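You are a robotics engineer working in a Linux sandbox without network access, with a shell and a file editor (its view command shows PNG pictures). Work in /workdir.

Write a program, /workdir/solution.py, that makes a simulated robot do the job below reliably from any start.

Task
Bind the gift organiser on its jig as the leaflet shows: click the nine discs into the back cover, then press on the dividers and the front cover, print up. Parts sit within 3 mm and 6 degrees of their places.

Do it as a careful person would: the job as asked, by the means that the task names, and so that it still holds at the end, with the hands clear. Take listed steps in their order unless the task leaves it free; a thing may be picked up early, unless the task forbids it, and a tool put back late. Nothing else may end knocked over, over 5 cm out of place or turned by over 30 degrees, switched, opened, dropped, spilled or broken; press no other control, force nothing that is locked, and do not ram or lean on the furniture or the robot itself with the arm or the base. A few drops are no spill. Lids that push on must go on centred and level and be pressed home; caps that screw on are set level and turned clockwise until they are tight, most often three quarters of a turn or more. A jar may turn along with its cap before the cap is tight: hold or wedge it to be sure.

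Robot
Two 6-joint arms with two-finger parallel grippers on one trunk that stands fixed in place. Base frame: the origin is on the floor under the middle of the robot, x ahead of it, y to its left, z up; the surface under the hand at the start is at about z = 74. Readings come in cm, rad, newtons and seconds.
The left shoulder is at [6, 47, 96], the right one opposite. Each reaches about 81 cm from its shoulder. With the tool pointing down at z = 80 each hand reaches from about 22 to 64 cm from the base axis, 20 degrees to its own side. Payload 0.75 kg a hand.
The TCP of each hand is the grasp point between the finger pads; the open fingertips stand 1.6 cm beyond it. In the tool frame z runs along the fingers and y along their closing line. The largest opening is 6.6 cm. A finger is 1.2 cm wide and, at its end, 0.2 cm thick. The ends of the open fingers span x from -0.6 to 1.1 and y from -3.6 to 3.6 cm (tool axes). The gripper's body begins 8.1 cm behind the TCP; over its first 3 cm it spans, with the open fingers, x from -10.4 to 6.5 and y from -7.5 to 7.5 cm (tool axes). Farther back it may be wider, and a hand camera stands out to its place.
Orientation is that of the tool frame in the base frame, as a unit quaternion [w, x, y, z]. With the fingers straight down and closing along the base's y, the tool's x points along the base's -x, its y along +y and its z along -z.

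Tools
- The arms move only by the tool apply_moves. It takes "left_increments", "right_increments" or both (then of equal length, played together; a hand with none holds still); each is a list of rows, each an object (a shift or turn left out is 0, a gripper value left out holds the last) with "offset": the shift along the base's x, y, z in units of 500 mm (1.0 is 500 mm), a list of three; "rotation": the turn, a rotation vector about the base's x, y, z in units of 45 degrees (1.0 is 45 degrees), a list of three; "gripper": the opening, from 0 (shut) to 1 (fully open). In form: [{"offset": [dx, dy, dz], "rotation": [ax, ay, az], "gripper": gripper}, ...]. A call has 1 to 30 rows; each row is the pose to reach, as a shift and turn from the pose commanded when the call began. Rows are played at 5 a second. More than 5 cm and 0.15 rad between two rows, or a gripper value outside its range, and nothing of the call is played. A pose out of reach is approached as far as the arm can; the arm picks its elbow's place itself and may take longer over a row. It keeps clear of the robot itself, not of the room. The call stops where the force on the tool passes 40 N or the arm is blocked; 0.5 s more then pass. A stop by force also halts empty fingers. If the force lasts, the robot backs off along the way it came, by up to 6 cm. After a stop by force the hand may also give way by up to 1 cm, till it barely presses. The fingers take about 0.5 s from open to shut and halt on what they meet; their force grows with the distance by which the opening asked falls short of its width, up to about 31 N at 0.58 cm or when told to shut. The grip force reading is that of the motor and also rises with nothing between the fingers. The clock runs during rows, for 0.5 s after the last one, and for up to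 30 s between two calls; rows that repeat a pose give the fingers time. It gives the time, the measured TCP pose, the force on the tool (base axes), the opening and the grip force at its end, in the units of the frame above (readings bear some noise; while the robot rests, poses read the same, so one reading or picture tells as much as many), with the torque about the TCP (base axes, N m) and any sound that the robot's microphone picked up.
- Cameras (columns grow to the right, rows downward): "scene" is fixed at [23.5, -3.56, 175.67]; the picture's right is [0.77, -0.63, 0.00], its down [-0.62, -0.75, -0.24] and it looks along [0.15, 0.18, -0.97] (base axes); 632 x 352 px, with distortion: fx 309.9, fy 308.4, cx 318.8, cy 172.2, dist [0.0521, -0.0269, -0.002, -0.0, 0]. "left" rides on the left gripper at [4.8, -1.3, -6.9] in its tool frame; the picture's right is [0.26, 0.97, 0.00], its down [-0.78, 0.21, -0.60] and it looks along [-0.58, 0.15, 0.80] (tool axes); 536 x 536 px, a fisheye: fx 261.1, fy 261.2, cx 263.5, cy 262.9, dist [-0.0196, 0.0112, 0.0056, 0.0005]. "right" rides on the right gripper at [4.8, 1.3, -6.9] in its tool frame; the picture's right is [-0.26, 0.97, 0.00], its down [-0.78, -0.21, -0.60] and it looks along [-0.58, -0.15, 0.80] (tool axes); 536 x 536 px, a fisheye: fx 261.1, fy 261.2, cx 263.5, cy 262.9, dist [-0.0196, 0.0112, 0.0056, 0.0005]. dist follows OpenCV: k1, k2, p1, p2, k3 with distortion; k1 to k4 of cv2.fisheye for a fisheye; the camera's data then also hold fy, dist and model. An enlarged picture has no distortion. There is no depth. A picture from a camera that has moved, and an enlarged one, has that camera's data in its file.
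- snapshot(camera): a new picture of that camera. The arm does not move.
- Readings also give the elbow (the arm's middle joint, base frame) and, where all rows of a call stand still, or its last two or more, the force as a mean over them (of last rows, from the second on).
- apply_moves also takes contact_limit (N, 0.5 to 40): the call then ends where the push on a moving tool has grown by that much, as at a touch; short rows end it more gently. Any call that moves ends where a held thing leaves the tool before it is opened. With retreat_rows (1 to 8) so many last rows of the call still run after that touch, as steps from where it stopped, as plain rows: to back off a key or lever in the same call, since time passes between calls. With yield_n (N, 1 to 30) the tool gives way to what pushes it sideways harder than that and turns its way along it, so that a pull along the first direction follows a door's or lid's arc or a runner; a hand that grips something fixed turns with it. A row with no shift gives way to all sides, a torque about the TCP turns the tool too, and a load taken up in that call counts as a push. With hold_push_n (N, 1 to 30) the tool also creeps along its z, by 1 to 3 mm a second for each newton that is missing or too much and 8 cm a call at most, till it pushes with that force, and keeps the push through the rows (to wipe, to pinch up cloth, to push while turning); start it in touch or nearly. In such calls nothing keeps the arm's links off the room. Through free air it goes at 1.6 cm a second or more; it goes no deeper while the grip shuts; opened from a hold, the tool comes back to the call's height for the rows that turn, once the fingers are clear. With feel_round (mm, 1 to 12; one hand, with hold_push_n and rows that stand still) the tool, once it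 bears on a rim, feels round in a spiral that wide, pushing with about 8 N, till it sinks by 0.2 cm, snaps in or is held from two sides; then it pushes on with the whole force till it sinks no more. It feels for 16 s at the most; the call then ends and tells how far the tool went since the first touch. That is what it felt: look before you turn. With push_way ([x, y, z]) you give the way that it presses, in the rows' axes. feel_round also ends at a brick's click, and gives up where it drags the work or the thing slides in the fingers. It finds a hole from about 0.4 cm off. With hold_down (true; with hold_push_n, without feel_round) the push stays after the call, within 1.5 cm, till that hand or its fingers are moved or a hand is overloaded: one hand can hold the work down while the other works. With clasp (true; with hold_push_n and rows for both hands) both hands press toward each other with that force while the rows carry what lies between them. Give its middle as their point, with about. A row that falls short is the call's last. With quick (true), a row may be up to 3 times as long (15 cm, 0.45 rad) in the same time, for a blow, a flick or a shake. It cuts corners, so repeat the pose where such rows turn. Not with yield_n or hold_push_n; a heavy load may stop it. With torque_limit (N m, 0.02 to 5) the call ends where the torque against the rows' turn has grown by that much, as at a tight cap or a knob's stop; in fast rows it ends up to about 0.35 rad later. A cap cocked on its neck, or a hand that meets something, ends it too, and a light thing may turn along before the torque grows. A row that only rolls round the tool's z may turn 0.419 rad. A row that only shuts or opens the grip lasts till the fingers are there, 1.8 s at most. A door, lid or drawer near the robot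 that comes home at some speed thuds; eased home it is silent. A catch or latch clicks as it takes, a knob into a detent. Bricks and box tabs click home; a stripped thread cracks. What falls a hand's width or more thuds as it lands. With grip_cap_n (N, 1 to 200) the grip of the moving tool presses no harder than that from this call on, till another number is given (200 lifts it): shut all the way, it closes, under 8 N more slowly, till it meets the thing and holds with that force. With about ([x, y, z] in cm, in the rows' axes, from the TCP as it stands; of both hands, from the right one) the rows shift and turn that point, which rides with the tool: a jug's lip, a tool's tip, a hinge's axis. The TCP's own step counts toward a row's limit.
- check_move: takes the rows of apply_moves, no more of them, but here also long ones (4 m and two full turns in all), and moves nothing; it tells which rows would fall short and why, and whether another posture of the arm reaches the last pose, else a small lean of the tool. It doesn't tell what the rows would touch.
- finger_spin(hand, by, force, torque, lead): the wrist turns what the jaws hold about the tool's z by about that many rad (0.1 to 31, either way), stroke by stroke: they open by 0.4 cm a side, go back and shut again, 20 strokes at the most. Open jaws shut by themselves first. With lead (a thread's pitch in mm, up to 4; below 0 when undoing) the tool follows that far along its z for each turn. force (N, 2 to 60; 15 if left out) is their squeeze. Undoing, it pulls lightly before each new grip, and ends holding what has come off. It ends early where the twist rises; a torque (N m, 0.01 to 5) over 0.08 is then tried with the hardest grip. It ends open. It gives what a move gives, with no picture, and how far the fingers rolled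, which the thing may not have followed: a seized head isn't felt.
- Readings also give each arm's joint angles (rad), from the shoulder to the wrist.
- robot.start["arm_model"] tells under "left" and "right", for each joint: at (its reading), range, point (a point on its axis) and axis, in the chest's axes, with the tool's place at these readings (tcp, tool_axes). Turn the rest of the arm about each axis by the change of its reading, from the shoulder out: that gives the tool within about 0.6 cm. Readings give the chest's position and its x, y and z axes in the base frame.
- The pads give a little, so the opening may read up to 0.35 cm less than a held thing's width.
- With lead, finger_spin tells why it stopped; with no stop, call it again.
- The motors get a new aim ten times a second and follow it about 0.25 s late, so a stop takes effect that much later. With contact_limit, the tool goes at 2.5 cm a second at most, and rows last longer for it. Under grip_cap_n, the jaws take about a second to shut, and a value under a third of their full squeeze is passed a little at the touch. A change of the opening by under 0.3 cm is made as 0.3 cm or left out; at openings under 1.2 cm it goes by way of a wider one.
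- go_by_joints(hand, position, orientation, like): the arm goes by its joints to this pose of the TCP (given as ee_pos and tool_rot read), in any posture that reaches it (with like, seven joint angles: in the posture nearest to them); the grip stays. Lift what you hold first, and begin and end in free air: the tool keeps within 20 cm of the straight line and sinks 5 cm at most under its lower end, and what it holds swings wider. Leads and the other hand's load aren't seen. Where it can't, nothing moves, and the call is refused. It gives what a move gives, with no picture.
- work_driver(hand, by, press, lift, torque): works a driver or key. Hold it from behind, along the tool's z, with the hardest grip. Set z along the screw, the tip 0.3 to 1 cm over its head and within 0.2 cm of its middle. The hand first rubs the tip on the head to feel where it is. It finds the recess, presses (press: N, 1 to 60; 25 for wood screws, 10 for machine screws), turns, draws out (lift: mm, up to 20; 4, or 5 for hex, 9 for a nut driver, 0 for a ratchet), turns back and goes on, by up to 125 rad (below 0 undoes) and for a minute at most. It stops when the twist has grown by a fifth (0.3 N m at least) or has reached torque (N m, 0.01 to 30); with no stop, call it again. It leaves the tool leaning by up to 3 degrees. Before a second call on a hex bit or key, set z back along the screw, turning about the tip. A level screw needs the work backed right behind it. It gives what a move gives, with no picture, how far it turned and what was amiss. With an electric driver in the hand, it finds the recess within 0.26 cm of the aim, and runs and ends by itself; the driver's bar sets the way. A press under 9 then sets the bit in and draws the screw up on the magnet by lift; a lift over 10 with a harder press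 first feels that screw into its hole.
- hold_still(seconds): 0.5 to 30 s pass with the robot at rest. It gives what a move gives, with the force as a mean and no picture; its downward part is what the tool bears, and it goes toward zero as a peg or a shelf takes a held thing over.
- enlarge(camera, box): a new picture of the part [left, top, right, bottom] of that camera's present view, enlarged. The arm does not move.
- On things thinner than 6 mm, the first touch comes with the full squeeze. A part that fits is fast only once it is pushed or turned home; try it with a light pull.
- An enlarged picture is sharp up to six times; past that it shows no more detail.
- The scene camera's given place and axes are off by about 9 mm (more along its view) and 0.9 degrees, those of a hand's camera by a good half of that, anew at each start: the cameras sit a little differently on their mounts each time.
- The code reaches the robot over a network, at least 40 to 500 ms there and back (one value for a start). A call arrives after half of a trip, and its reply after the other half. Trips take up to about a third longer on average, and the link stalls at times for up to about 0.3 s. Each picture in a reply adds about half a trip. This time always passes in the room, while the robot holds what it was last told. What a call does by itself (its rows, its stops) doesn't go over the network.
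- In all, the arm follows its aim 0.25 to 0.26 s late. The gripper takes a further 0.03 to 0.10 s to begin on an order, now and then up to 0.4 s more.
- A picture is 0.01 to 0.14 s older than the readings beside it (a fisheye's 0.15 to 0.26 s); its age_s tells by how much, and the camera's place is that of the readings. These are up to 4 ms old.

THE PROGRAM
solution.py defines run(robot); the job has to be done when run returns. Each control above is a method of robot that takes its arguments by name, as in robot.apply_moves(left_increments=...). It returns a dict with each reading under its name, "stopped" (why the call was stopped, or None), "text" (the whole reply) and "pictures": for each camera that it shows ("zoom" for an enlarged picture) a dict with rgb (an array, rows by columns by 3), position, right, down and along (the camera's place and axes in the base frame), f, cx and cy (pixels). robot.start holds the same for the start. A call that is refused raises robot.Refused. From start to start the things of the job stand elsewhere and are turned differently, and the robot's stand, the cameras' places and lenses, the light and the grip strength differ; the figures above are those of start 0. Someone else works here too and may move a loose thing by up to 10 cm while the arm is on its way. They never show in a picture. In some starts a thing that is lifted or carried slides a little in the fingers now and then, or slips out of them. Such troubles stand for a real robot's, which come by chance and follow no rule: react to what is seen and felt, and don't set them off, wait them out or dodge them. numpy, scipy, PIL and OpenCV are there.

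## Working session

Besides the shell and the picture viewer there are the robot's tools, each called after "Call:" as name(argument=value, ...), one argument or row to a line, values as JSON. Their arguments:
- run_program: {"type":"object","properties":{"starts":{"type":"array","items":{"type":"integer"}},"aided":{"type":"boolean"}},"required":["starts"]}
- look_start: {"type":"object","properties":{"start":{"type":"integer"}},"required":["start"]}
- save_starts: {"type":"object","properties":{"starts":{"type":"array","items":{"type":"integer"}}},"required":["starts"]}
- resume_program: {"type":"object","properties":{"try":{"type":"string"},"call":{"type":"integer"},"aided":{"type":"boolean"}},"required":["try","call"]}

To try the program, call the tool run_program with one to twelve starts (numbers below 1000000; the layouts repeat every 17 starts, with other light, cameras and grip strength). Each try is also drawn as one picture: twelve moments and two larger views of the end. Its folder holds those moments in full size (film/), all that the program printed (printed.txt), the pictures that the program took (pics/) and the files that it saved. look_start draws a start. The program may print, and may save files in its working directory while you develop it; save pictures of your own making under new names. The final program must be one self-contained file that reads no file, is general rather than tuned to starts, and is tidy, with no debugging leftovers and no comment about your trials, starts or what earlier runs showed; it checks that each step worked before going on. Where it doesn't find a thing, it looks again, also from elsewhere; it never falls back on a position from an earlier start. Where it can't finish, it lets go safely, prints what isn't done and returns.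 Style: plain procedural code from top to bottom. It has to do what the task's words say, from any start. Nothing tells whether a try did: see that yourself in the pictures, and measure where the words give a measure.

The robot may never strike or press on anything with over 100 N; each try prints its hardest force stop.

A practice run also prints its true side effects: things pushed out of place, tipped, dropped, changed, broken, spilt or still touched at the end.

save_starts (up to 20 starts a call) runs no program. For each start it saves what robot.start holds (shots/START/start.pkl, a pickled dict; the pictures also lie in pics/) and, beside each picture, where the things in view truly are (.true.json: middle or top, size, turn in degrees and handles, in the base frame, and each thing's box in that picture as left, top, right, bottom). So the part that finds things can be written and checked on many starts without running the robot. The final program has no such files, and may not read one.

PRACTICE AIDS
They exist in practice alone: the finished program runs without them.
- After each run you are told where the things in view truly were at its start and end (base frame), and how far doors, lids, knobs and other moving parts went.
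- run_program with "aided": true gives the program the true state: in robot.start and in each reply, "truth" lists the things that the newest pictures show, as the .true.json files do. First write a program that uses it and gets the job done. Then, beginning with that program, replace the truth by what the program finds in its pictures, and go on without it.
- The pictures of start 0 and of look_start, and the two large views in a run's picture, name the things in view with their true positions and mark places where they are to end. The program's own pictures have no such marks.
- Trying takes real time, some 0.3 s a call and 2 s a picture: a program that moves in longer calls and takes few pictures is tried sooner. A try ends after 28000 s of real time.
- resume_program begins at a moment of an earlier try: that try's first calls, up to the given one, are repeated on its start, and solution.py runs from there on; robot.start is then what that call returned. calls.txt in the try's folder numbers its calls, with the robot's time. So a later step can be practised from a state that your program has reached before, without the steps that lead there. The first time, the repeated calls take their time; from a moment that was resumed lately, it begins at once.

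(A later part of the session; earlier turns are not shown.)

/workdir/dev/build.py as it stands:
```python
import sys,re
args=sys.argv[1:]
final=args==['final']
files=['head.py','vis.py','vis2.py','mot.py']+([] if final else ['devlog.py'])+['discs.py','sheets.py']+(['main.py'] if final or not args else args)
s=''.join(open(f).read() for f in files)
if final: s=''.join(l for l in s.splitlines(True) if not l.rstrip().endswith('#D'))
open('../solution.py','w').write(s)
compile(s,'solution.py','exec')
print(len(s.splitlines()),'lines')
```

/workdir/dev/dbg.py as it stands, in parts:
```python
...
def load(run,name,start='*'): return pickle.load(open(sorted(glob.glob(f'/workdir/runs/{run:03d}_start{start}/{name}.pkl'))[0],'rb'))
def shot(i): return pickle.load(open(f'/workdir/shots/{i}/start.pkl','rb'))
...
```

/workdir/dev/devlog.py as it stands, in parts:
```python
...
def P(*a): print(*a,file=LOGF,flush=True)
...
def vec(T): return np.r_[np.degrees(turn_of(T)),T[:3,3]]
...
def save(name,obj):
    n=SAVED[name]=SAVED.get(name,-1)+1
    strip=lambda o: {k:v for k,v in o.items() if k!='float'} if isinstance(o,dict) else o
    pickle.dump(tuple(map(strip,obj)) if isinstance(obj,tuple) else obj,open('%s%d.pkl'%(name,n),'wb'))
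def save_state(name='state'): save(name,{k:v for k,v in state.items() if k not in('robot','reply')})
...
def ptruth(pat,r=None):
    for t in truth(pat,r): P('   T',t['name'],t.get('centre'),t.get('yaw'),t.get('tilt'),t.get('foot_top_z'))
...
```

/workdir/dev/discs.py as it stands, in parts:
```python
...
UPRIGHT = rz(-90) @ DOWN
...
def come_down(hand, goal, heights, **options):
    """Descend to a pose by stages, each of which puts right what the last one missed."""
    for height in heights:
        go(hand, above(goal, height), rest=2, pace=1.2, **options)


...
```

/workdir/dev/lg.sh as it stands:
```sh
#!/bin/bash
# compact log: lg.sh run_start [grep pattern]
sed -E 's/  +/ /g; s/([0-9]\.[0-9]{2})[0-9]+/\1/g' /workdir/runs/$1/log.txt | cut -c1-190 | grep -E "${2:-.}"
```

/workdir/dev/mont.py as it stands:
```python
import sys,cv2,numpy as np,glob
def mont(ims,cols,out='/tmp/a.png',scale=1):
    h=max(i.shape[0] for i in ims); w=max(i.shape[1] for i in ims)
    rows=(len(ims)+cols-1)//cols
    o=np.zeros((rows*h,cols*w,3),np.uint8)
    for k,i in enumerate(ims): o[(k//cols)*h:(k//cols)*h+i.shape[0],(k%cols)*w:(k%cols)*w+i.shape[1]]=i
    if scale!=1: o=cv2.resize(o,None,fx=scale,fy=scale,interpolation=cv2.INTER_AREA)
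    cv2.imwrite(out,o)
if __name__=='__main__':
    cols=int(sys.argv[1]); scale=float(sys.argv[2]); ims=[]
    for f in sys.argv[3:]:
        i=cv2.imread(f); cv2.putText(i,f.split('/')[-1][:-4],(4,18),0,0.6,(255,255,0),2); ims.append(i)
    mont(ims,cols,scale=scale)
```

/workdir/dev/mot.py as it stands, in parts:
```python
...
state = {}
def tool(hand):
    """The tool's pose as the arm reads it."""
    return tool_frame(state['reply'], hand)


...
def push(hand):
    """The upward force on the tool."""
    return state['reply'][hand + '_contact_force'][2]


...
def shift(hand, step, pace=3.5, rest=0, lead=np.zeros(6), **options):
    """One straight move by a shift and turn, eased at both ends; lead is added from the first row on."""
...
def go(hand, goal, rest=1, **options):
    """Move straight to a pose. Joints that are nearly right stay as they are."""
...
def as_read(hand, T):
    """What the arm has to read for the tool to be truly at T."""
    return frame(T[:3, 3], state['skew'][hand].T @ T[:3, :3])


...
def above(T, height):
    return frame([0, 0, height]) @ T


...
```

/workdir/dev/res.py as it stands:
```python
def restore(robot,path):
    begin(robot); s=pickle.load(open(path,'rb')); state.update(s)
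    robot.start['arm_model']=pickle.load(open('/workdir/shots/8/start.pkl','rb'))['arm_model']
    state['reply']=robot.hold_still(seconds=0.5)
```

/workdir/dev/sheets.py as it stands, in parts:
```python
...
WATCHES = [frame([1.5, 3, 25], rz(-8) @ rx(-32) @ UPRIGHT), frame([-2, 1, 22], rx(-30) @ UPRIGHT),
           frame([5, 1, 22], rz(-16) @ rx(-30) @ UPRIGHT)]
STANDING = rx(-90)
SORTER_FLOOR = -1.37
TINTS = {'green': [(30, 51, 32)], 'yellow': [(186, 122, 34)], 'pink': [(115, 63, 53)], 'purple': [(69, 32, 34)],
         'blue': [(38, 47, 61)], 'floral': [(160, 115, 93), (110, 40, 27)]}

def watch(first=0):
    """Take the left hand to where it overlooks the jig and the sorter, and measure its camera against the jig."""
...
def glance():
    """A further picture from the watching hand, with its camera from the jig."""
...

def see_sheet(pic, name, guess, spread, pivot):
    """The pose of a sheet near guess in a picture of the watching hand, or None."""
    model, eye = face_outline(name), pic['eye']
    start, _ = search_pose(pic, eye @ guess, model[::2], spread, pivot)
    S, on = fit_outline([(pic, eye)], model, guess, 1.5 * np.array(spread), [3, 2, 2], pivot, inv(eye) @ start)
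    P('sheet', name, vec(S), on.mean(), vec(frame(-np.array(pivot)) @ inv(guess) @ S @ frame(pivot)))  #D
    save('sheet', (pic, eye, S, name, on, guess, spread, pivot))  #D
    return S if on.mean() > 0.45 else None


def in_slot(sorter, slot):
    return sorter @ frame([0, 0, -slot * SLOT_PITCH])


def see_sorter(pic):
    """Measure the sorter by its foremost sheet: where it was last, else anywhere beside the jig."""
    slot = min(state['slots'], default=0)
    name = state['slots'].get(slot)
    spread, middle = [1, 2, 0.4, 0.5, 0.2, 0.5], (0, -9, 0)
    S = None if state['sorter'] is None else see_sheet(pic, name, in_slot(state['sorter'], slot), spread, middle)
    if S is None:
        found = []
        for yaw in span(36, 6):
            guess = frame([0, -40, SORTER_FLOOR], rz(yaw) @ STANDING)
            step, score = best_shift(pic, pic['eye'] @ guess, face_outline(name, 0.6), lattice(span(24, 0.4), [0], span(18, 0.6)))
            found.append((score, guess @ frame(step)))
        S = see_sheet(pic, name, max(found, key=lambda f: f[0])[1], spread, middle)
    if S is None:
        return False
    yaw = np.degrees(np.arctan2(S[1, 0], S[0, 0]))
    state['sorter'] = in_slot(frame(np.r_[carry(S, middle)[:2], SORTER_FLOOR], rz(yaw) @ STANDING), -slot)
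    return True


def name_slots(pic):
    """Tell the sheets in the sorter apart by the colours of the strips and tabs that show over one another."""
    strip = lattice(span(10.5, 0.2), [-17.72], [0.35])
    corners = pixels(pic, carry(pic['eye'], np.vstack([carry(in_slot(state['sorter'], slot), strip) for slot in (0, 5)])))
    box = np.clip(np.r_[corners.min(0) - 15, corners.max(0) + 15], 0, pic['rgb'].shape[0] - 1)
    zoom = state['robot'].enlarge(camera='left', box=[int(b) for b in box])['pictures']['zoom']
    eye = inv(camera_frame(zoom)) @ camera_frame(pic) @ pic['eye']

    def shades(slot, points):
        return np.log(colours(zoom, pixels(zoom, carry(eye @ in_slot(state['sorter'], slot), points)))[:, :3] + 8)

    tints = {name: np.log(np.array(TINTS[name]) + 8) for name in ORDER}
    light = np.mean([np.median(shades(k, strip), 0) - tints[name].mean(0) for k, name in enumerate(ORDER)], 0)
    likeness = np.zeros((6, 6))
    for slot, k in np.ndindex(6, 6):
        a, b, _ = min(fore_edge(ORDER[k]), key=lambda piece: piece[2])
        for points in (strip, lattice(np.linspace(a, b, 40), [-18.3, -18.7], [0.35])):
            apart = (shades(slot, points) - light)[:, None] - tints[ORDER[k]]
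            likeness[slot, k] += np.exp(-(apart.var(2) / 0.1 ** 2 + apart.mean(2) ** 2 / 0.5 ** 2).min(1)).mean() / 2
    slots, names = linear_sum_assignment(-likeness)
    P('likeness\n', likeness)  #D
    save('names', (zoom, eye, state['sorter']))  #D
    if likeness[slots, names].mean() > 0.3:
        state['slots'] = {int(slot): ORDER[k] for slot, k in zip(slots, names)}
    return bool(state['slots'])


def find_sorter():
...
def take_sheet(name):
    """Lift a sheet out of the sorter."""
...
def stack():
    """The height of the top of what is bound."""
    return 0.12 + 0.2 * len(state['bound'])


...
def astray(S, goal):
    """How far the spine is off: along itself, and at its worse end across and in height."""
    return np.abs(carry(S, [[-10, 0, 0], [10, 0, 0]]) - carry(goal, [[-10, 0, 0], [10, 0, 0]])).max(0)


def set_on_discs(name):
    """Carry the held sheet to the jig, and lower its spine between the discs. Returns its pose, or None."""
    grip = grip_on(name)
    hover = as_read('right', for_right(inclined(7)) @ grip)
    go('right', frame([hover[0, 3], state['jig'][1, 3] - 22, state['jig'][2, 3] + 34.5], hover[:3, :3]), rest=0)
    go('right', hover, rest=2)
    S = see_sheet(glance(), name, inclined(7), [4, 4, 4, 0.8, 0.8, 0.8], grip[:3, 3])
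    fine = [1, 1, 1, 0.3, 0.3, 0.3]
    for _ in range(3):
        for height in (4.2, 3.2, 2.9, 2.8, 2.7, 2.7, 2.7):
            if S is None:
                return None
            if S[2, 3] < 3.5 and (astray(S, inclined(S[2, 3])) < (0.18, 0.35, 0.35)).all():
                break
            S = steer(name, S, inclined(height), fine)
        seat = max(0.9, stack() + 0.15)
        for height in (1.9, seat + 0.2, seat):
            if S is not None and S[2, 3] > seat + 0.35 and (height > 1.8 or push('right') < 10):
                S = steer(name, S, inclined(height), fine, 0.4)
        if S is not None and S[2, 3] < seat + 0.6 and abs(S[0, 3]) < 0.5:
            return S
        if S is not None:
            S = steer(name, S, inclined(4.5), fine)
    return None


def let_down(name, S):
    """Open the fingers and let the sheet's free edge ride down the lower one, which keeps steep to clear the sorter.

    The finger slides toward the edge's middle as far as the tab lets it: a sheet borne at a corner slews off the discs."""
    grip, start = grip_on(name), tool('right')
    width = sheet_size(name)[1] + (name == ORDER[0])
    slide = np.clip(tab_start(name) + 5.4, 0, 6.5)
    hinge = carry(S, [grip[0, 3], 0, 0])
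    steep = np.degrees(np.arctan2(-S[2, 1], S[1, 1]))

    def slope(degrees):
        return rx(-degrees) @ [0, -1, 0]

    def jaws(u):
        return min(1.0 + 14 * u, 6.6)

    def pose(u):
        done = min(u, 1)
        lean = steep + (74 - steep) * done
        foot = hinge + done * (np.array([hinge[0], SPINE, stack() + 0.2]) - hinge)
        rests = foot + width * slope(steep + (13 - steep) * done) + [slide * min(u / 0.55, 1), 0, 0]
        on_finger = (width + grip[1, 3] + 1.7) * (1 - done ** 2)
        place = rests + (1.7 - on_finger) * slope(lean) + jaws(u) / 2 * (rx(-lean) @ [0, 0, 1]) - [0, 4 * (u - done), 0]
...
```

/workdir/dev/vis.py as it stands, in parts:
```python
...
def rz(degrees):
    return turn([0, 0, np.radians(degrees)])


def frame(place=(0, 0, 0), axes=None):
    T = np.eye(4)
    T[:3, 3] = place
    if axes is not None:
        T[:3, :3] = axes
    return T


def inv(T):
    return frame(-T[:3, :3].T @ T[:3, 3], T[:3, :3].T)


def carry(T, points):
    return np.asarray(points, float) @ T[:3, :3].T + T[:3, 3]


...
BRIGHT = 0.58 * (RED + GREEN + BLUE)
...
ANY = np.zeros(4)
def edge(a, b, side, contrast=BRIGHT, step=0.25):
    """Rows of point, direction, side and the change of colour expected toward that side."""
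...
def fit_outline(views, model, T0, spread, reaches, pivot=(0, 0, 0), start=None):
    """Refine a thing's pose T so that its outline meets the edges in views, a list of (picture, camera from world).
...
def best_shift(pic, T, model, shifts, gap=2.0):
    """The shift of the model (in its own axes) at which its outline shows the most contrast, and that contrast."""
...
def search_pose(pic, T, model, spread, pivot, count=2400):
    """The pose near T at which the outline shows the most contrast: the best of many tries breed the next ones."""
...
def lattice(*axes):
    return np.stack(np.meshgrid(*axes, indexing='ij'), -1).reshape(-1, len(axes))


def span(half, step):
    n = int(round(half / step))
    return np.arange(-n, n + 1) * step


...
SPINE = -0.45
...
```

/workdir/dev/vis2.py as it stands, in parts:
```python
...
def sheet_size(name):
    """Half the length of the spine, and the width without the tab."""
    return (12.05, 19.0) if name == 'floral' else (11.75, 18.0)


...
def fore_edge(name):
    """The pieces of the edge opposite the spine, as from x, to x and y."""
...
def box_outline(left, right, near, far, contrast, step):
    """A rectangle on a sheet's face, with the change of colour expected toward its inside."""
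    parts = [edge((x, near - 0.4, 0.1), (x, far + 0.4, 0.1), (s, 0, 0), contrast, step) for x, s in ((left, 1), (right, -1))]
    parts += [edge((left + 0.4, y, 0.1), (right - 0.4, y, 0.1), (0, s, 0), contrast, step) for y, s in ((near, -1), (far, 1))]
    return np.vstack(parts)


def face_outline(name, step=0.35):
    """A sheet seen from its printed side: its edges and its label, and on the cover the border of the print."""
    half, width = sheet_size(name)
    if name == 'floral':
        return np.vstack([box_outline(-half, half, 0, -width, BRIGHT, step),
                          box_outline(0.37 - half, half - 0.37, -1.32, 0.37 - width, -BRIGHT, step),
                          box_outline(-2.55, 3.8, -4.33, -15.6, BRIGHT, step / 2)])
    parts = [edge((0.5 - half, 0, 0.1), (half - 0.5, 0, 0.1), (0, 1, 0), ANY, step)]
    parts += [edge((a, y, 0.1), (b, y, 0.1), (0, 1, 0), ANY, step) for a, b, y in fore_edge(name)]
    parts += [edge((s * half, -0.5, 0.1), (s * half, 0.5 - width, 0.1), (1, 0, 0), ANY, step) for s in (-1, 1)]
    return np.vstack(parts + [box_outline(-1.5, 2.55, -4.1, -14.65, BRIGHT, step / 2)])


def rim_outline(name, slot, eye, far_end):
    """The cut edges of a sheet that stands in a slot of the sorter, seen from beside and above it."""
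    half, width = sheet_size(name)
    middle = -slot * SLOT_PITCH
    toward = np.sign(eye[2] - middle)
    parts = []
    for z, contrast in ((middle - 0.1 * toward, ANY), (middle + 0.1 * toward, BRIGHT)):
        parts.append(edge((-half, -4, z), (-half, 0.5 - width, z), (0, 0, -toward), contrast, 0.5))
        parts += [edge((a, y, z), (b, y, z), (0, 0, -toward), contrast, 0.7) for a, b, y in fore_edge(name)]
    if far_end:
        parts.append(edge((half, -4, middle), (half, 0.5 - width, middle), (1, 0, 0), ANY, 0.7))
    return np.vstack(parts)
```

View /tmp/a.png

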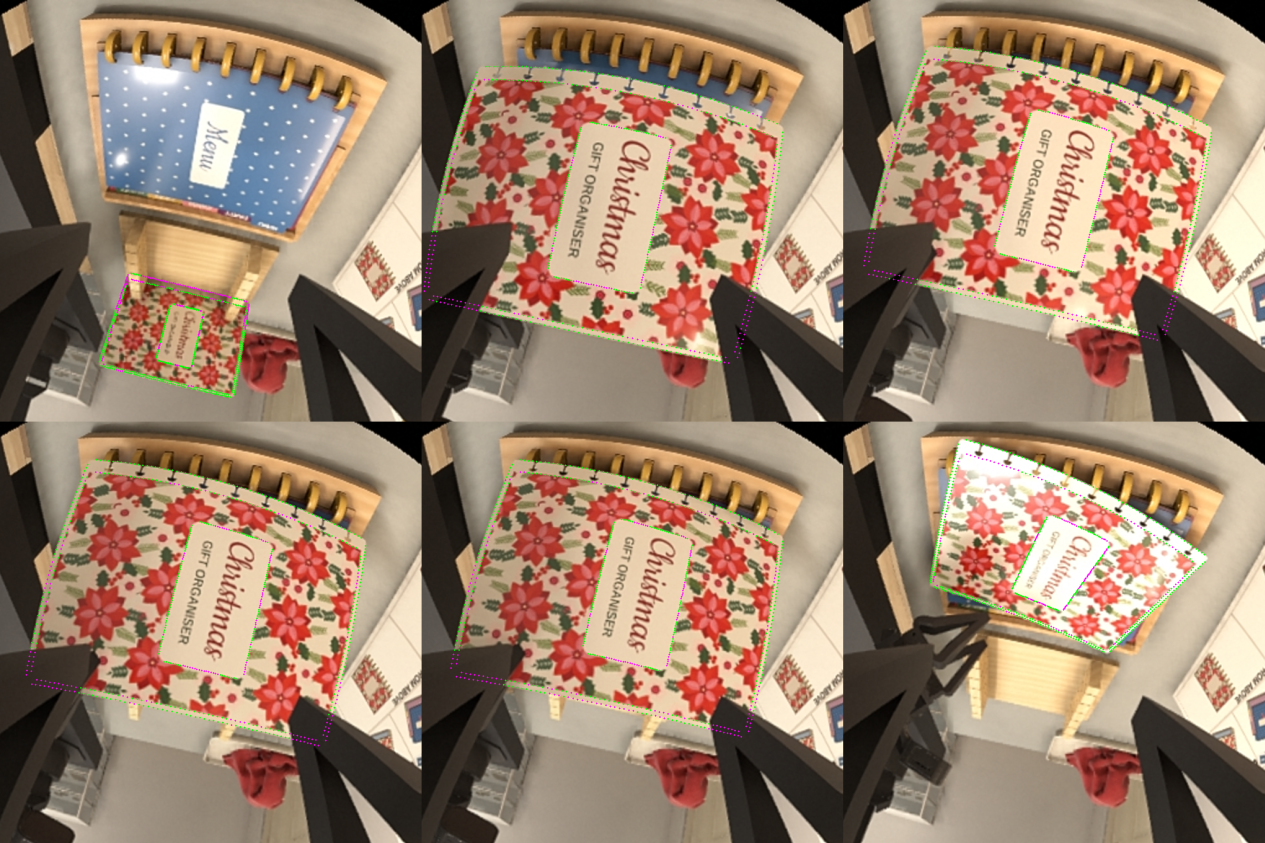

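```bash
cd /workdir/dev; ./lg.sh 021_start8 ' r .* w 0\.' | sed -E 's/.* w /w /' | awk '{printf "%s/%s ",$2,$3} END{print ""}'; ./lg.sh 021_start8 ' l .* w 0\.' | sed -E 's/.* w /w /' | awk 'NR%4==0{printf "%s/%s ",$2,$3} END{print ""}'; ./lg.sh 021_start8 | sed -n '2,62p' | cut -c1-130; cat > t.py <<'EOF'
from dbg import *
for i in range(17):
    s=shot(i); print(i,s['left_ee_pos'],s['right_ee_pos'],np.round(s['chest position'],1),end=' | ' if i%2==0 else '\n')
EOF
python3 t.py
```

```text
0.03/33.2 0.03/32.9 0.03/32.7 0.03/32.9 0.03/32.6 0.03/32.9 0.03/33.3 0.03/33.0 0.03/32.9 0.03/32.7 0.03/33.1 0.03/32.8 0.03/32.8 0.03/32.8 0.03/32.4 0.03/32.7 0.03/32.8 0.03/32.3 0.03/31.8 0.03/31.2 0.03/31.8 0.03/31.1 0.03/31.6 0.03/31.1 0.03/31.5 0.03/31.3 0.03/31.0 0.03/31.1 0.06/32.8 0.03/33.4 0.03/32.8 0.03/32.3 0.03/33.2 0.03/33.0 0.03/33.6 0.03/32.6 0.03/33.4 0.03/32.7 0.03/33.1 0.03/32.5 0.03/32.6 0.03/32.8 0.03/32.9 0.03/32.8 0.03/33.6 0.03/33.0 0.03/32.8 0.03/32.7 0.03/33.0 0.03/32.8 0.03/33.3 0.03/32.9 0.03/33.2 0.03/32.9 0.03/33.2 0.03/33.0 
0.0/22.7 0.0/22.7 0.0/22.8 0.0/23.6 0.0/23.6 0.0/23.8 0.0/23.6 0.0/23.3 0.0/23.7 0.0/24.4 0.0/24.9 0.0/24.6 0.0/24.6 0.0/24.8 0.0/24.2 0.0/24.9 0.0/24.6 0.0/24.8 0.0/24.0 0.0/24.8 0.0/26.2 0.0/25.3 0.0/25.7 0.0/25.5 0.0/25.9 0.0/26.1 0.0/25.5 
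 402.4 l [ 0.52 -4. 0.7 ] 9 g6.6 p [ 40.95 20.85 102.8 ] F [3.7, -2.4, 4.9] w 6.58 0.2 
watch [-0.62 -2.88 0.12 -0. -0.12 -0.06] 0.88
sheet None [-91.24 -0.12 -0.02 -0.04 -28.89 -1.27] 0.93 [-1.24 -0.06 -0.09 -0.05 -0.1 -0.1 ]
likeness
 [[0. 0.74 0.11 0.21 0. 0.05]
 [0. 0.28 0.11 0.57 0.28 0.04]
 [0.29 0. 0.02 0.25 0.54 0.03]
 [0.5 0. 0.35 0.06 0.1 0.1 ]
 [0.06 0. 0.61 0.09 0.05 0.26]
 [0.04 0. 0.25 0.02 0. 0.4 ]]
 409.5 r [ -6.23 22.88 -11.22] 10 g6.6 p [ 25.69 -15.67 100.24] F [0.0, -11.3, -3.3] w 6.61 0.0 
 411.2 r [ 0.24 0.15 -2.87] 4 p [ 25.92 -15.15 97.94] F [-1.0, 2.9, 4.7] w 6.61 0.1 
glance [-0.01 -0.01 0.01 0.01 -0. 0.01]
sheet yellow [-91.22 -0.03 -0.1 -0.05 -28.88 -1.26] 0.93 [-1.22 0.11 -0.08 -0.01 -0.1 0.01]
corner [-1.72 -1.51 0.38 -0.21 0.34 -0.01] 0.61 lean 0.06 0.69
 417.0 r [ 0.15 -4.67 0.27] 4 g1.5 p [ 26.09 -19.72 97.46] F [1.2, 12.3, -0.6] w 1.48 0.1 
 419.0 r [ 1.4 0.01 -2.92] 6 p [ 27.62 -19.71 95.5 ] F [-1.1, 1.5, 6.1] w 1.48 0.0 
stage [-0.08 0.21 -0.32 -0.03 0.05 0.17]
 420.8 r [ 1.62 -0.06 -1.68] 5 p [ 29.14 -19.82 93.81] F [-1.1, 2.3, 6.9] w 1.48 0.1 
stage [ 0.02 0.17 -0.37 0.08 -0.05 -0.06]
 422.5 r [ 1.36 0.05 -1.27] 4 p [ 30.48 -19.72 92.55] F [-0.1, 2.1, 6.4] w 1.48 0.0 
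stage [-0.25 -0.04 -0.13 0.01 0.06 -0.03]
 424.1 r [ 0.86 -0.08 -0.89] 4 p [ 31.36 -19.85 91.49] F [-1.5, -1.3, 4.4] w 1.48 0.1 
stage [ 0.25 -0.14 0.17 0.13 -0.07 0.15]
 425.5 r [0. 0. 0.] 2 g0.0 p [ 31.38 -19.87 91.47] F [-4.8, -3.8, 3.5] w 0.03 33.2 
 427.4 r [0.12 0.38 4.6 ] 5 p [ 31.41 -19.81 94.59] F [1.3, -0.2, -8.7] w 0.03 32.9 
 429.6 r [-0.07 0.03 18.6 ] 6 p [ 31.63 -19.09 113.29] F [-0.6, -0.5, -7.7] w 0.03 32.7 
lifted [-0.15 0.17 -0.17 -0.3 0.68 0.12]
 431.8 r [ 0.02 15.61 -3.28] 7 p [ 31.67 -4.17 110.53] F [-3.4, -13.6, -5.7] w 0.03 32.9 
 434.3 r [ -0.26 12.78 -13.01] 8 p [31.28 8.56 97.53] F [-3.8, -16.6, -1.1] w 0.03 32.6 
glance [-0.01 0.03 0.01 -0.02 -0.01 0. ]
sheet green [-61.11 0.38 0.65 -0.4 -0.87 6.37] 0.72 [-3.11 0.01 0.72 -0.19 0.24 0.21]
 437.4 r [ 0.25 -0.57 -3.12] 6 p [31.43 8.44 94.97] F [-0.3, 3.7, 4.0] w 0.03 32.9 
glance [-0.01 0.04 0.01 -0.02 -0.01 -0. ]
sheet green [-57.2 -0.54 -0.11 0.06 -0.15 4.54] 0.84 [ 0.41 -0.17 -0.24 -0. -0.04 -0.11]
 440.2 r [ 0.08 -0.13 -1.13] 4 p [31.52 8.29 93.81] F [-0.8, -0.9, 3.7] w 0.03 33.3 
glance [-0.01 0.03 0.02 -0.02 -0.01 0.01]
sheet green [-58.14 -0.29 -0.06 0.14 -0.56 3.22] 0.86 [ 0.07 0.17 0.2 0.04 -0.02 0. ]
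 443.6 r [-0.06 0.12 -1.3 ] 7 p [31.49 8.35 92.63] F [0.5, 4.3, 4.2] w 0.03 33.0 
glance [-0.01 0.03 0.01 -0.02 -0.01 0. ]
sheet green [-57.75 0.03 0.04 0.07 -0.43 2.02] 0.92 [ 0.09 0.05 0.06 0.03 0.02 -0.04]
 446.7 r [-0.15 0.03 -0.88] 6 p [31.43 8.2 91.58] F [-0.8, -3.4, 2.6] w 0.03 32.9 
glance [-0.01 0.03 0.02 -0.02 -0. 0. ]
sheet green [-57.82 0.38 0.11 -0.05 -0.62 0.92] 0.87 [ 0.22 -0.08 -0.1 0. -0.01 0. ]
 T green budget divider [39.4, 12.0, 85.7] -89.0 56 [77.7, 93.7]
 449.8 r [0. 0. 0.] 2 g1.0 p [31.45 8.17 91.48] F [-0.8, -5.8, 2.1] w 1.04 0.1 
 455.9 r [-0.08 -7.69 -9.7 ] 26 g6.6 p [31.17 0.49 81.39] F [1.2, 7.7, 0.3] w 6.61 0.1 
laid [ 0.42 0.17 -0.97 0.47 -0.12 0.21]
glance [-0. 0.03 0.01 -0.02 0. 0.01]
sheet green [ 1.21 -0.22 0.46 -0.01 -0.32 0.77] 0.84 [ 4.21 -0.23 0.46 -0.01 0.11 0.36]
 459.6 r [ 0.11 0.47 25.76] 8 p [ 31.48 1.48 105.35] F [-0.2, -2.5, -7.1] w 6.61 0.1 
 461.7 r [ -1.92 -14.13 3.68] 6 p [ 29.55 -12.37 110.5 ] F [2.1, 12.2, 4.4] w 6.61 0.0 
 T green budget divider [39.5, 7.8, 77.0] -90.0 0 [76.9, 77.0]
 464.6 l [ -0.05 -6.21 -18.49] 8 g0.0 p [40.81 15. 84.01] F [-10.2, 10.4, 0.1] w 0.0 22.3 
 466.6 l [-0.13 -0.19 -2.96] 6 p [40.64 14.71 81.39] F [-0.3, 0.8, 3.7] w 0.0 22.8 
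 468.4 l [ 0.33 0.01 -1.66] 5 p [40.87 14.59 79.9 ] F [2.0, -2.6, 5.0] w 0.0 22.3 
 470.1 l [ 0. 0. -0.45] 4 p [40.89 14.58 79.39] F [1.6, -2.2, 4.4] w 0.0 22.7 
 471.7 l [ 0. 0. -0.45] 4 p [40.91 14.58 78.92] F [1.2, -1.4, 5.0] w 0.0 22.0 
 473.3 l [ 0. 0. -0.45] 4 p [40.89 14.63 78.74] F [-2.1, 2.1, 9.1] w 0.0 22.6 
 475.0 l [ 0. 0. -0.45] 4 p [40.92 14.61 78.73] F [-3.5, 3.7, 15.8] w 0.0 22.4 
 476.7 l [ 0. 0. -0.45] 4 p [40.97 14.54 78.71] F [-7.9, 6.2, 19.8] w 0.0 22.7 
0 [34.87, 36.22, 101.6] [29.03, -0.67, 105.19] [-0. -0. 96.] | 1 [29.1, 34.87, 108.32] [35.35, -1.31, 97.75] [-0.  0. 96.]
2 [32.38, 26.51, 109.82] [35.39, 0.08, 97.69] [ 0. -0. 96.] | 3 [37.38, 25.7, 102.87] [34.9, -5.9, 102.93] [-0. -0. 96.]
4 [37.21, 34.83, 103.47] [35.24, -2.87, 97.84] [-0. -0. 96.] | 5 [36.55, 29.4, 110.32] [35.25, -2.79, 97.82] [ 0. -0. 96.]
6 [34.55, 30.14, 103.55] [35.37, -0.74, 97.76] [-0.  0. 96.] | 7 [37.54, 32.43, 103.98] [35.38, -1.92, 101.23] [ 0. -0. 96.]
8 [36.49, 38.66, 108.11] [35.36, -0.98, 97.74] [ 0.  0. 96.] | 9 [36.17, 34.62, 106.75] [28.98, -1.41, 104.55] [-0.  0. 96.]
10 [33.27, 38.16, 103.37] [40.66, -57.23, 96.84] [-0.  0. 96.] | 11 [45.12, 35.95, 104.33] [29.02, -0.5, 104.75] [ 0. -0. 96.]
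12 [34.49, 32.21, 110.07] [39.33, -61.13, 98.65] [-0.  0. 96.] | 13 [32.51, 40.78, 104.94] [40.75, -57.09, 96.75] [-0. -0. 96.]
14 [32.74, 29.91, 108.51] [39.92, -59.43, 96.54] [-0. -0. 96.] | 15 [44.03, 33.84, 101.55] [39.27, -61.02, 96.38] [-0. -0. 96.]
16 [33.2, 34.07, 103.53] [35.37, 0.55, 97.69] [-0. -0. 96.] | 
```

```bash
cd /workdir/dev && python3 - <<'EOF'
s=open('sheets.py').read()
a=s.index("def see_sheet("); b=s.index("def in_slot(")
s=s[:a]+'''def fit_sheet(pic, name, guess, spread, pivot):
    """The pose of a sheet near guess in a picture of the watching hand, and the share of its outline that shows there."""
    model, eye = face_outline(name), pic['eye']
    start, _ = search_pose(pic, eye @ guess, model[::3], spread, pivot)
    S, on = fit_outline([(pic, eye)], model, guess, 1.5 * np.array(spread), [3, 2, 2], pivot, inv(eye) @ start)
    P('sheet', name, vec(S), on.mean(), vec(frame(-np.array(pivot)) @ inv(guess) @ S @ frame(pivot)))  #D
    save('sheet', (pic, eye, S, name, on, guess, spread, pivot))  #D
    return S, on.mean()


def sweep_sheet(pic, name, guesses, shifts):
    """The best of these guesses at a sheet's pose, each tried with all these shifts."""
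    found = [best_shift(pic, pic['eye'] @ guess, face_outline(name, 0.8), shifts, 2.5) + (guess,) for guess in guesses]
    step, _, guess = max(found, key=lambda f: f[1])
    return guess @ frame(step)


def see_sheet(pic, name, guess, spread, pivot):
    """The pose of a sheet near guess, or None. Where it doesn't show clearly, the search widens."""
    S, shown = fit_sheet(pic, name, guess, spread, pivot)
    if shown < 0.68:
        turned = [guess @ frame(pivot, rz(a)) @ frame(-np.array(pivot)) for a in span(24, 2)]
        guess = sweep_sheet(pic, name, turned, lattice(span(4, 0.3), span(4, 0.3), [0]))
        S, shown = max((S, shown), fit_sheet(pic, name, guess, [3, 3, 1.5, 0.4, 0.4, 0.6], MIDDLE), key=lambda f: f[1])
    return S if shown > 0.5 else None


'''+s[b:]
s=s.replace("SORTER_FLOOR = -1.37\n","SORTER_FLOOR = -1.37\nMIDDLE = (0, -9, 0)\n")
a=s.index("def see_sorter("); b=s.index("def name_slots(")
s=s[:a]+'''def see_sorter(pic):
    """Measure the sorter by its foremost sheet: where it was last, else anywhere beside the jig."""
    slot = min(state['slots'], default=0)
    name = state['slots'].get(slot)
    spread, shown = [1, 2, 0.4, 0.5, 0.2, 0.5], 0
    if state['sorter'] is not None:
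        S, shown = fit_sheet(pic, name, in_slot(state['sorter'], slot), spread, MIDDLE)
    if shown < 0.62:
        guesses = [frame([0, -42, SORTER_FLOOR], rz(yaw) @ STANDING) for yaw in span(36, 6)]
        guess = sweep_sheet(pic, name, guesses, lattice(span(24, 0.4), [0], span(20, 0.5)))
        S, shown = fit_sheet(pic, name, guess, spread, MIDDLE)
    if shown < 0.5:
        return False
    yaw = np.degrees(np.arctan2(S[1, 0], S[0, 0]))
    state['sorter'] = in_slot(frame(np.r_[carry(S, MIDDLE)[:2], SORTER_FLOOR], rz(yaw) @ STANDING), -slot)
    return True


'''+s[b:]
a=s.index("    for _ in range(3):\n        S = see_sheet(glance(), name, frame([0, SPINE, stack() + 0.3]")
s=s[:a]+'''    for _ in range(3):
        S = see_laid(glance(), name)
        if S is not None and carry(S, [0, -18, 0])[2] < 2.7:
            break
        go('right', frame([0, -0.7, 0.4]) @ tool('right'), pace=0.3, rest=2)
    go('right', above(tool('right'), 24), rest=0)
    go('right', frame([-2 - slide, -14, 4]) @ tool('right'), rest=0)
    return S


# ---------------------------------------------------------------- pressing a sheet home

def home():
    return frame([0, SPINE, stack() + 0.1])


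def see_laid(pic, name):
    """The pose of the sheet that lies loose on the jig, or None."""
    S = see_sheet(pic, name, above(home(), 0.2), [3, 1, 2, 0.4, 0.4, 0.15], (0, 0, 0))
    if S is not None and (astray(S, home()) < (0.5, 0.5, 0.8)).all() and abs(S[2, 1]) < 0.07:
        label = face_outline(name)[-len(label_outline(name)):]
        S, _ = fit_outline([(pic, pic['eye'])], label, home(), [0.3, 0.1, 3, 0.5, 0.5, 0.03], [3, 2, 2], (0, 0, 0), S)
        P('flat', vec(S))  #D
    return S


def touch_down(T, width):
    """Bring the left fingertips, opened by width, to just over this point of a sheet."""
    touch = as_read('left', state['jig'] @ T @ frame([0, 0, 1.85], UPRIGHT))
    go('left', above(touch, 6), grip=width)
    come_down('left', touch, (2.5, 0.7))
    return touch


def slide_sheet(S):
    """Stroke a sheet toward its place with two fingers. One that rides on the discs is first drawn clear of them."""
    ends = carry(S, [[-10, 0, 0], [10, 0, 0]])[:, 1]
    lined_up = abs(S[0, 3]) < 0.35 and ends.max() < 0.1
    spot = frame([0, -5.5, 0])
    touch = touch_down(S @ spot, 6.6)
    lean_on(7, 0.25)
    goal = frame([0, SPINE + 0.4 if lined_up else -2.0, 0]) @ spot
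    step = np.r_[(goal - S @ spot)[:2, 3], 0, 0, 0, -np.arctan2(S[1, 0], S[0, 0])]
    shift('left', step, pace=0.2, rest=3, hold_push_n=3)
    go('left', frame(tool('left')[:3, 3] + [0, 0, 7], touch[:3, :3]), rest=0)


def press_sheet(S):
    """Press a sheet down beside the middle disc till it clicks."""
    touch = touch_down(S @ frame([1.3, -2.75, 0]), 0)
    lean_on(35, 0.45)
    go('left', above(touch, 7), rest=0)


def press_on(name, S):
    """Square the laid sheet with the discs and press it home."""
    snaps, pressed = state['snaps'], False
    for attempt in range(10):
        if S is not None:
            pressed = not pressed and (astray(S, home())[:2] < (0.2, 0.25)).all()
            if pressed:
                press_sheet(S)
            else:
                slide_sheet(S)
            ptruth(name)  #D
            if state['snaps'] > snaps:
                return True
        pic = watch(attempt % len(WATCHES) if S is None else 0)
        S = pic and see_laid(pic, name)
    return False


def lean_on(force, step):
    """Push down with the left hand till something clicks or the force is reached."""
    snaps = state['snaps']
    for _ in range(16):
        if state['snaps'] > snaps or push('left') > force or state['reply']['stopped']:
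            return
        shift('left', [0, 0, -step], pace=0.25, rest=2)
'''
s=s.replace("label = face_outline(name)[-len(label_outline(name)):]\n        S, _ = fit_outline([(pic, pic['eye'])], label, home()","S, _ = fit_outline([(pic, pic['eye'])], label_outline(name, 0.1), home()")
open('sheets.py','w').write(s)
s=open('vis2.py').read()
a=s.index("def face_outline("); b=s.index("def rim_outline(")
s=s[:a]+'''def label_outline(name, step):
    return box_outline(*((-2.55, 3.8, -4.33, -15.6) if name == 'floral' else (-1.5, 2.55, -4.1, -14.65)), BRIGHT, step)


def face_outline(name, step=0.35):
    """A sheet seen from its printed side: its edges and its label, and on the cover the border of the print."""
    half, width = sheet_size(name)
    if name == 'floral':
        parts = [box_outline(-half, half, 0, -width, BRIGHT, step),
                 box_outline(0.37 - half, half - 0.37, -1.32, 0.37 - width, -BRIGHT, step)]
    else:
        parts = [edge((0.5 - half, 0, 0.1), (half - 0.5, 0, 0.1), (0, 1, 0), ANY, step)]
        parts += [edge((a, y, 0.1), (b, y, 0.1), (0, 1, 0), ANY, step) for a, b, y in fore_edge(name)]
        parts += [edge((s * half, -0.5, 0.1), (s * half, 0.5 - width, 0.1), (1, 0, 0), ANY, step) for s in (-1, 1)]
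    return np.vstack(parts + [label_outline(name, step / 2)])


'''+s[b:]
open('vis2.py','w').write(s)
EOF
cat > e14.py <<'EOF'
def run(robot):
    restore(robot,'/workdir/runs/022_start8/state0.pkl')
    name='blue'; pic=watch(); S=see_laid(pic,name)
    print(press_on(name,S)); state['bound'].append(name); save_state(); P('CLOCK',state['reply']['clock'])
    name='floral'
    if not (find_sorter() and take_sheet(name)): return print('no take',name)
    S=set_on_discs(name); ptruth(name)
    if S is None: return print('no set',name)
    S=let_down(name,S); ptruth(name)
    print(press_on(name,S))
EOF
python3 build.py res.py e14.py; tail -1 ../runs/022_start8/calls.txt
```

```text
1150 lines
490 796.0 s apply_moves
```

Call:
resume_program(
  try="022_start8",
  call=490,
  aided=true,
)

```text
start 8: the program ran to its end; ended at 1142 s after 199 calls; force stops 0; side effects: none; picture: runs/024_start8/film.png
truly, at the start (base frame, cm): gold binding disc middle [31.9, 38.4, 76.3], turned -85.0 degrees; gold binding disc middle [32.3, 33.2, 76.3], turned -85.0 degrees; gold binding disc middle [32.7, 28.0, 76.3], turned -85.0 degrees; gold binding disc middle [38.8, 39.0, 76.3], turned -85.0 degrees; gold binding disc middle [39.3, 33.8, 76.3], turned -85.0 degrees; gold binding disc middle [39.7, 28.6, 76.3], turned -85.0 degrees; gold binding disc middle [45.8, 39.5, 76.3], turned -85.0 degrees; gold binding disc middle [46.2, 34.4, 76.3], turned -85.0 degrees; gold binding disc middle [46.7, 29.2, 76.3], turned -85.0 degrees; green budget divider middle [39.4, -19.9, 84.7], turned 90.0 degrees; yellow gifts divider middle [39.4, -10.9, 84.7], turned 90.0 degrees; pink cards divider middle [39.4, -22.9, 84.7], turned 90.0 degrees; purple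 party divider middle [39.4, -13.9, 84.7], turned 90.0 degrees; blue menu divider middle [39.4, -16.9, 84.7], turned 90.0 degrees; floral front cover middle [39.4, -26.0, 84.7], turned -90.0 degrees; red check back cover middle [39.4, 7.8, 76.7], turned -90.0 degrees
truly, at the end (base frame, cm): gold binding disc middle [44.5, 17.8, 77.2], turned -90.0 degrees; gold binding disc middle [36.9, 17.8, 77.2], turned -90.0 degrees; gold binding disc middle [29.3, 17.8, 77.2], turned -90.0 degrees; gold binding disc middle [47.1, 17.8, 77.2], turned -90.0 degrees; gold binding disc middle [39.5, 17.8, 77.2], turned -90.0 degrees; gold binding disc middle [31.8, 17.8, 77.2], turned -89.0 degrees; gold binding disc middle [49.6, 17.8, 77.2], turned -90.0 degrees; gold binding disc middle [42.0, 17.8, 77.2], turned -90.0 degrees; gold binding disc middle [34.4, 17.8, 77.2], turned -90.0 degrees; green budget divider middle [39.5, 7.8, 77.3], turned -90.0 degrees; yellow gifts divider middle [39.4, 7.8, 77.5], turned -90.0 degrees; pink cards divider middle [39.4, 7.8, 77.6], turned -90.0 degrees; purple party divider middle [39.4, 7.8, 77.8], turned -90.0 degrees; blue menu divider middle [38.8, 7.2, 78.0], turned -94.0 degrees; floral front cover middle [39.4, 7.8, 78.1], turned -91.0 degrees; red check back cover middle [39.5, 7.8, 77.1], turned -90.0 degrees
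False
True
```

```bash
cd /workdir/dev; ./lg.sh 024_start8 'CLOCK|sheet|flat|T |hold_push|snap|watch' | cut -c1-150
```

```text
watch [-0.7 -2.94 0.14 -0.09 -0.12 -0.04] 0.74
sheet blue [-0.83 1.7 -7.5 0.04 -0.3 1.89] 0.97 [-0.83 1.7 -7.5 0.04 0.15 0.67]
 815.7 l [ 0.67 -1.75 0. ] 13 {'hold_push_n': 3} p [39.54 10.95 79.77] F [-11.7, 14.0, 9.7] w 6.55 0.1 
 T blue menu divider [38.8, 7.0, 78.0] -94.0 3 [77.4, 78.6]
watch [-0.68 -2.84 0.11 0.04 -0.14 -0.1 ] 0.79
sheet blue [-2.13 -0.53 -4.19 0.07 -1.27 1.11] 0.95 [-2.13 -0.53 -4.19 0.07 -0.82 -0.11]
 838.0 l [0.34 1.2 0. ] 10 {'hold_push_n': 3} p [39.25 11.23 79.59] F [5.6, -10.9, 9.1] w 6.58 0.0 
 T blue menu divider [38.8, 7.1, 78.0] -94.0 3 [77.4, 78.6]
watch [-0.72 -2.88 0.1 -0.03 -0.12 -0.04] 0.82
sheet blue [-2.14 -0.47 -4.32 0.07 -1.16 1.11] 0.97 [-2.14 -0.47 -4.32 0.07 -0.71 -0.11]
 858.6 l [0.35 1.09 0. ] 9 {'hold_push_n': 3} p [39.19 11.25 79.6 ] F [6.9, -13.7, 10.2] w 6.58 0.1 
 T blue menu divider [38.8, 7.1, 78.0] -94.0 3 [77.4, 78.6]
watch [-0.69 -2.9 0.15 -0.03 -0.14 -0.06] 0.81
sheet blue [-2.12 -0.45 -4.44 0.06 -1.13 1.11] 0.96 [-2.12 -0.45 -4.44 0.06 -0.68 -0.11]
 880.8 l [0.37 1.06 0. ] 9 {'hold_push_n': 3} p [39.16 11.47 79.57] F [4.5, -11.8, 9.0] w 6.58 0.1 
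 T blue menu divider [38.8, 7.1, 78.0] -94.0 3 [77.4, 78.6]
watch [-0.69 -2.92 0.13 -0.03 -0.12 -0.01] 0.83
sheet blue [-2.17 -0.47 -4.44 0.06 -1.15 1.1 ] 0.96 [-2.17 -0.47 -4.44 0.06 -0.7 -0.12]
 902.8 l [0.36 1.08 0. ] 9 {'hold_push_n': 3} p [39.21 11.29 79.61] F [8.2, -14.5, 8.8] w 6.58 0.0 
 T blue menu divider [38.8, 7.1, 78.0] -94.0 3 [77.4, 78.6]
watch [-0.75 -2.91 0.11 -0.04 -0.13 -0.06] 0.82
sheet blue [-2.09 -0.44 -4.4 0.07 -1.14 1.12] 0.97 [-2.09 -0.44 -4.4 0.07 -0.69 -0.1 ]
 923.8 l [0.36 1.07 0. ] 9 {'hold_push_n': 3} p [39.19 11.28 79.6 ] F [6.4, -12.1, 7.2] w 6.58 0.0 
 T blue menu divider [38.8, 7.1, 78.0] -94.0 3 [77.4, 78.6]
watch [-0.71 -2.89 0.15 -0.02 -0.13 -0.06] 0.83
sheet blue [-2.12 -0.51 -4.47 0.06 -1.12 1.12] 0.96 [-2.12 -0.51 -4.47 0.06 -0.67 -0.1 ]
 946.3 l [0.37 1.05 0. ] 9 {'hold_push_n': 3} p [39.21 11.25 79.61] F [7.6, -15.1, 9.2] w 6.58 0.1 
 T blue menu divider [38.8, 7.1, 78.0] -94.0 3 [77.4, 78.6]
watch [-0.69 -2.87 0.12 -0. -0.13 -0.06] 0.81
sheet blue [-2.09 -0.51 -4.42 0.05 -1.13 1.13] 0.96 [-2.09 -0.51 -4.42 0.05 -0.68 -0.09]
 968.5 l [0.38 1.06 0. ] 9 {'hold_push_n': 3} p [39.22 11.33 79.59] F [5.2, -11.9, 8.9] w 6.58 0.0 
 T blue menu divider [38.8, 7.1, 78.0] -94.0 3 [77.4, 78.6]
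watch [-0.71 -2.9 0.12 -0.01 -0.13 -0.06] 0.83
sheet blue [-2.14 -0.49 -4.47 0.06 -1.14 1.12] 0.96 [-2.14 -0.49 -4.47 0.06 -0.69 -0.1 ]
 990.6 l [0.36 1.07 0. ] 9 {'hold_push_n': 3} p [39.06 11.37 79.6 ] F [5.3, -12.5, 9.4] w 6.58 0.0 
 T blue menu divider [38.7, 7.1, 78.0] -94.0 3 [77.4, 78.6]
watch [-0.74 -2.87 0.11 -0.01 -0.11 -0.06] 0.81
sheet blue [-2.12 -0.54 -4.45 0.05 -1.14 1.11] 0.97 [-2.12 -0.54 -4.45 0.05 -0.69 -0.11]
 1012.9 l [0.37 1.07 0. ] 9 {'hold_push_n': 3} p [39.22 11.34 79.57] F [4.1, -11.2, 8.5] w 6.58 0.1 
 T blue menu divider [38.7, 7.1, 78.0] -94.0 3 [77.4, 78.6]
watch [-0.71 -2.85 0.15 0.01 -0.13 -0.08] 0.82
sheet blue [-2.12 -0.52 -4.45 0.05 -1.14 1.11] 0.96 [-2.12 -0.52 -4.45 0.05 -0.69 -0.11]
CLOCK 1017.7
watch [-0.73 -2.81 0.11 0. -0.12 -0.06] 0.83
sheet floral [-90.19 0.84 -1.04 0.23 -44.06 -1.02] 0.69 [-0.19 0.13 -0.13 0.19 -0.35 0.13]
sheet floral [-90.07 1.11 -1.32 0.22 -44. -0.98] 0.70 [-0.07 0.35 -0.13 -0.01 -0.39 0.04]
sheet floral [-58.04 1.2 -0.08 -0.2 -0.84 6.51] 0.67 [-0.04 1.04 0.49 -0.05 0.14 -0.43]
sheet floral [-58.04 1.2 -0.08 -0.2 -0.84 6.51] 0.67 [-0.02 1.04 -1.51 -0.12 -0.08 -0.59]
sheet floral [-57.6 -0.14 0.15 -0.07 -0.24 4.55] 0.69 [ 0.11 0.01 -0.11 0.02 0.01 -0.06]
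sheet floral [-57.66 -0.17 0.1 -0.07 -0.32 3.21] 0.73 [-0.05 0.03 0.05 -0. 0.01 -0.01]
sheet floral [-57.86 -0.01 -0.14 0.03 -0.38 2. ] 0.72 [ 0.08 0.05 0.04 0.01 -0.01 -0.03]
sheet floral [-58.24 -0.36 0.29 -0.06 -0.59 1.13] 0.70 [ 0.33 -0.46 -0.05 0.01 0.01 -0.02]
 T floral front cover [39.4, 12.1, 85.8] -90.0 58 [77.7, 93.8]
sheet floral [-1.42 -1.06 -1.03 -0.02 -0.42 1.6 ] 0.75 [-1.42 -1.06 -1.03 -0.02 0.03 0.18]
flat [-0.04 -0. -1.38 -0.07 -0.68 1.22]
 T floral front cover [39.2, 7.8, 78.3] -91.0 2 [77.8, 78.8]
 1097.5 l [0.21 0.63 0. ] 7 {'hold_push_n': 3} p [39.55 11.82 79.9 ] F [5.5, -10.5, 7.4] w 6.58 0.0 
 T floral front cover [39.3, 7.9, 78.3] -91.0 2 [77.8, 78.8]
watch [-0.71 -2.89 0.1 -0.02 -0.12 -0.05] 0.83
sheet floral [-1.55 -0.9 -0.68 0.05 -0.34 1.54] 0.77 [-1.55 -0.9 -0.68 0.05 0.11 0.12]
flat [-0.06 -0. -0.75 -0.05 -0.57 1.22]
 1118.2 l [0.12 0.52 0. ] 6 {'hold_push_n': 3} p [39.56 11.68 79.91] F [6.1, -9.3, 7.5] w 6.58 0.0 
 T floral front cover [39.4, 7.9, 78.3] -91.0 2 [77.8, 78.8]
watch [-0.63 -2.92 0.13 -0.04 -0.12 -0.06] 0.85
sheet floral [-1.55 -0.92 -0.62 0.05 -0.32 1.55] 0.74 [-1.55 -0.92 -0.62 0.05 0.13 0.13]
flat [-0.04 -0. -0.61 -0.05 -0.54 1.22]
 1139.2 l [ 0. 0. -0.45] 4 p [40.89 14.59 79.59] F [-4.1, 3.4, 24.7] w 0.0 26.0 heard: snap
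 T floral front cover [39.4, 7.8, 78.1] -91.0 3 [77.6, 78.7]
```

```bash
cd /workdir/dev; ./lg.sh 024_start8 | sed -n '4,34p' | cut -c1-140; cat > t.py <<'EOF'
from dbg import *
pic,eye,S,name,on,guess,spread,pivot=load(24,'sheet3')
im=cv2.resize(np.ascontiguousarray(pic['rgb'][0:220,150:440,::-1]),None,fx=4,fy=4,interpolation=cv2.INTER_CUBIC)
cv2.imwrite('/tmp/a.png',im)
EOF
python3 t.py
```

```text
 802.9 l [ -2.05 -8.87 -16.22] 8 g6.6 p [38.93 12.34 85.75] F [-11.6, 11.7, -0.6] w 6.61 0.1 
 804.9 l [-0.02 0.07 -2.99] 6 p [39.09 12.2 83.17] F [2.4, -2.0, 5.0] w 6.61 0.0 
 806.5 l [-0.01 0.04 -1.94] 4 p [38.99 12.3 81.26] F [2.8, -3.1, 3.6] w 6.61 0.0 
 808.0 l [ 0. 0. -0.25] 3 p [38.96 12.33 80.96] F [-1.0, 0.5, 4.1] w 6.61 0.1 
 809.4 l [ 0. 0. -0.25] 3 p [38.92 12.34 80.66] F [-1.2, 2.2, 3.7] w 6.61 0.0 
 810.9 l [ 0. 0. -0.25] 3 p [39. 12.3 80.46] F [-0.2, 0.5, 4.4] w 6.61 0.1 
 812.3 l [ 0. 0. -0.25] 3 p [39.01 12.25 80.33] F [4.8, -4.8, 10.3] w 6.61 0.1 
 815.7 l [ 0.67 -1.75 0. ] 13 {'hold_push_n': 3} p [39.54 10.95 79.77] F [-11.7, 14.0, 9.7] w 6.55 0.1 
 817.4 l [ 0.45 -0.33 8.67] 4 p [39.57 10.73 85.91] F [-0.7, 1.3, -6.4] w 6.61 0.0 
 T blue menu divider [38.8, 7.0, 78.0] -94.0 3 [77.4, 78.6]
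 820.5 l [ 1.37 10.31 15.51] 9 g6.6 p [ 41.73 20.32 102.27] F [13.0, -6.1, 2.0] w 6.61 0.0 
watch [-0.68 -2.84 0.11 0.04 -0.14 -0.1 ] 0.79
sheet blue [-2.13 -0.53 -4.19 0.07 -1.27 1.11] 0.95 [-2.13 -0.53 -4.19 0.07 -0.82 -0.11]
 824.3 l [ -2.22 -9.24 -17.9 ] 8 g6.6 p [39.02 11.58 85.53] F [-10.9, 12.3, 0.1] w 6.61 0.1 
 826.4 l [ 0.06 -0.22 -3.44] 6 p [39.36 11.17 82.41] F [2.9, -2.8, 3.9] w 6.61 0.1 
 828.0 l [-0.05 0.08 -1.85] 4 p [39.33 11.21 80.59] F [2.2, -1.4, 4.5] w 6.61 0.0 
 829.5 l [ 0. 0. -0.25] 3 p [39.28 11.23 80.37] F [0.7, 0.8, 3.9] w 6.61 0.1 
 830.9 l [ 0. 0. -0.25] 3 p [39.27 11.24 80.07] F [-1.0, 0.7, 4.5] w 6.61 0.0 
 832.3 l [ 0. 0. -0.25] 3 p [39.3 11.17 79.9 ] F [3.8, -1.0, 4.3] w 6.61 0.1 
 833.7 l [ 0. 0. -0.25] 3 p [39.26 11.19 79.68] F [2.3, 0.4, 6.5] w 6.58 0.1 
 835.2 l [ 0. 0. -0.25] 3 p [39.28 11.18 79.67] F [0.2, 2.1, 9.7] w 6.55 0.0 
 838.0 l [0.34 1.2 0. ] 10 {'hold_push_n': 3} p [39.25 11.23 79.59] F [5.6, -10.9, 9.1] w 6.58 0.0 
 839.4 l [ 0.15 -0.25 7.25] 3 p [39.38 12.36 84.27] F [-1.0, 1.1, -7.0] w 6.61 0.0 
 T blue menu divider [38.8, 7.1, 78.0] -94.0 3 [77.4, 78.6]
 842.5 l [ 1.55 8.69 17.16] 9 g6.6 p [ 41.12 20.59 102.01] F [-0.5, -0.9, -6.2] w 6.61 0.1 
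watch [-0.72 -2.88 0.1 -0.03 -0.12 -0.04] 0.82
sheet blue [-2.14 -0.47 -4.32 0.07 -1.16 1.11] 0.97 [-2.14 -0.47 -4.32 0.07 -0.71 -0.11]
 846.4 l [ -1.81 -9.32 -17.89] 8 g6.6 p [39.36 11.7 85.49] F [-9.8, 9.2, 1.2] w 6.61 0.0 
 848.5 l [-0.28 -0.21 -3.4 ] 6 p [39.22 11.26 82.38] F [2.4, -1.4, 4.6] w 6.61 0.1 
 850.1 l [-0. 0.03 -1.82] 4 p [39.22 11.26 80.61] F [3.4, -2.4, 4.5] w 6.61 0.2 
 851.6 l [ 0. 0. -0.25] 3 p [39.13 11.31 80.2 ] F [-0.5, 0.8, 3.4] w 6.61 0.1 
```

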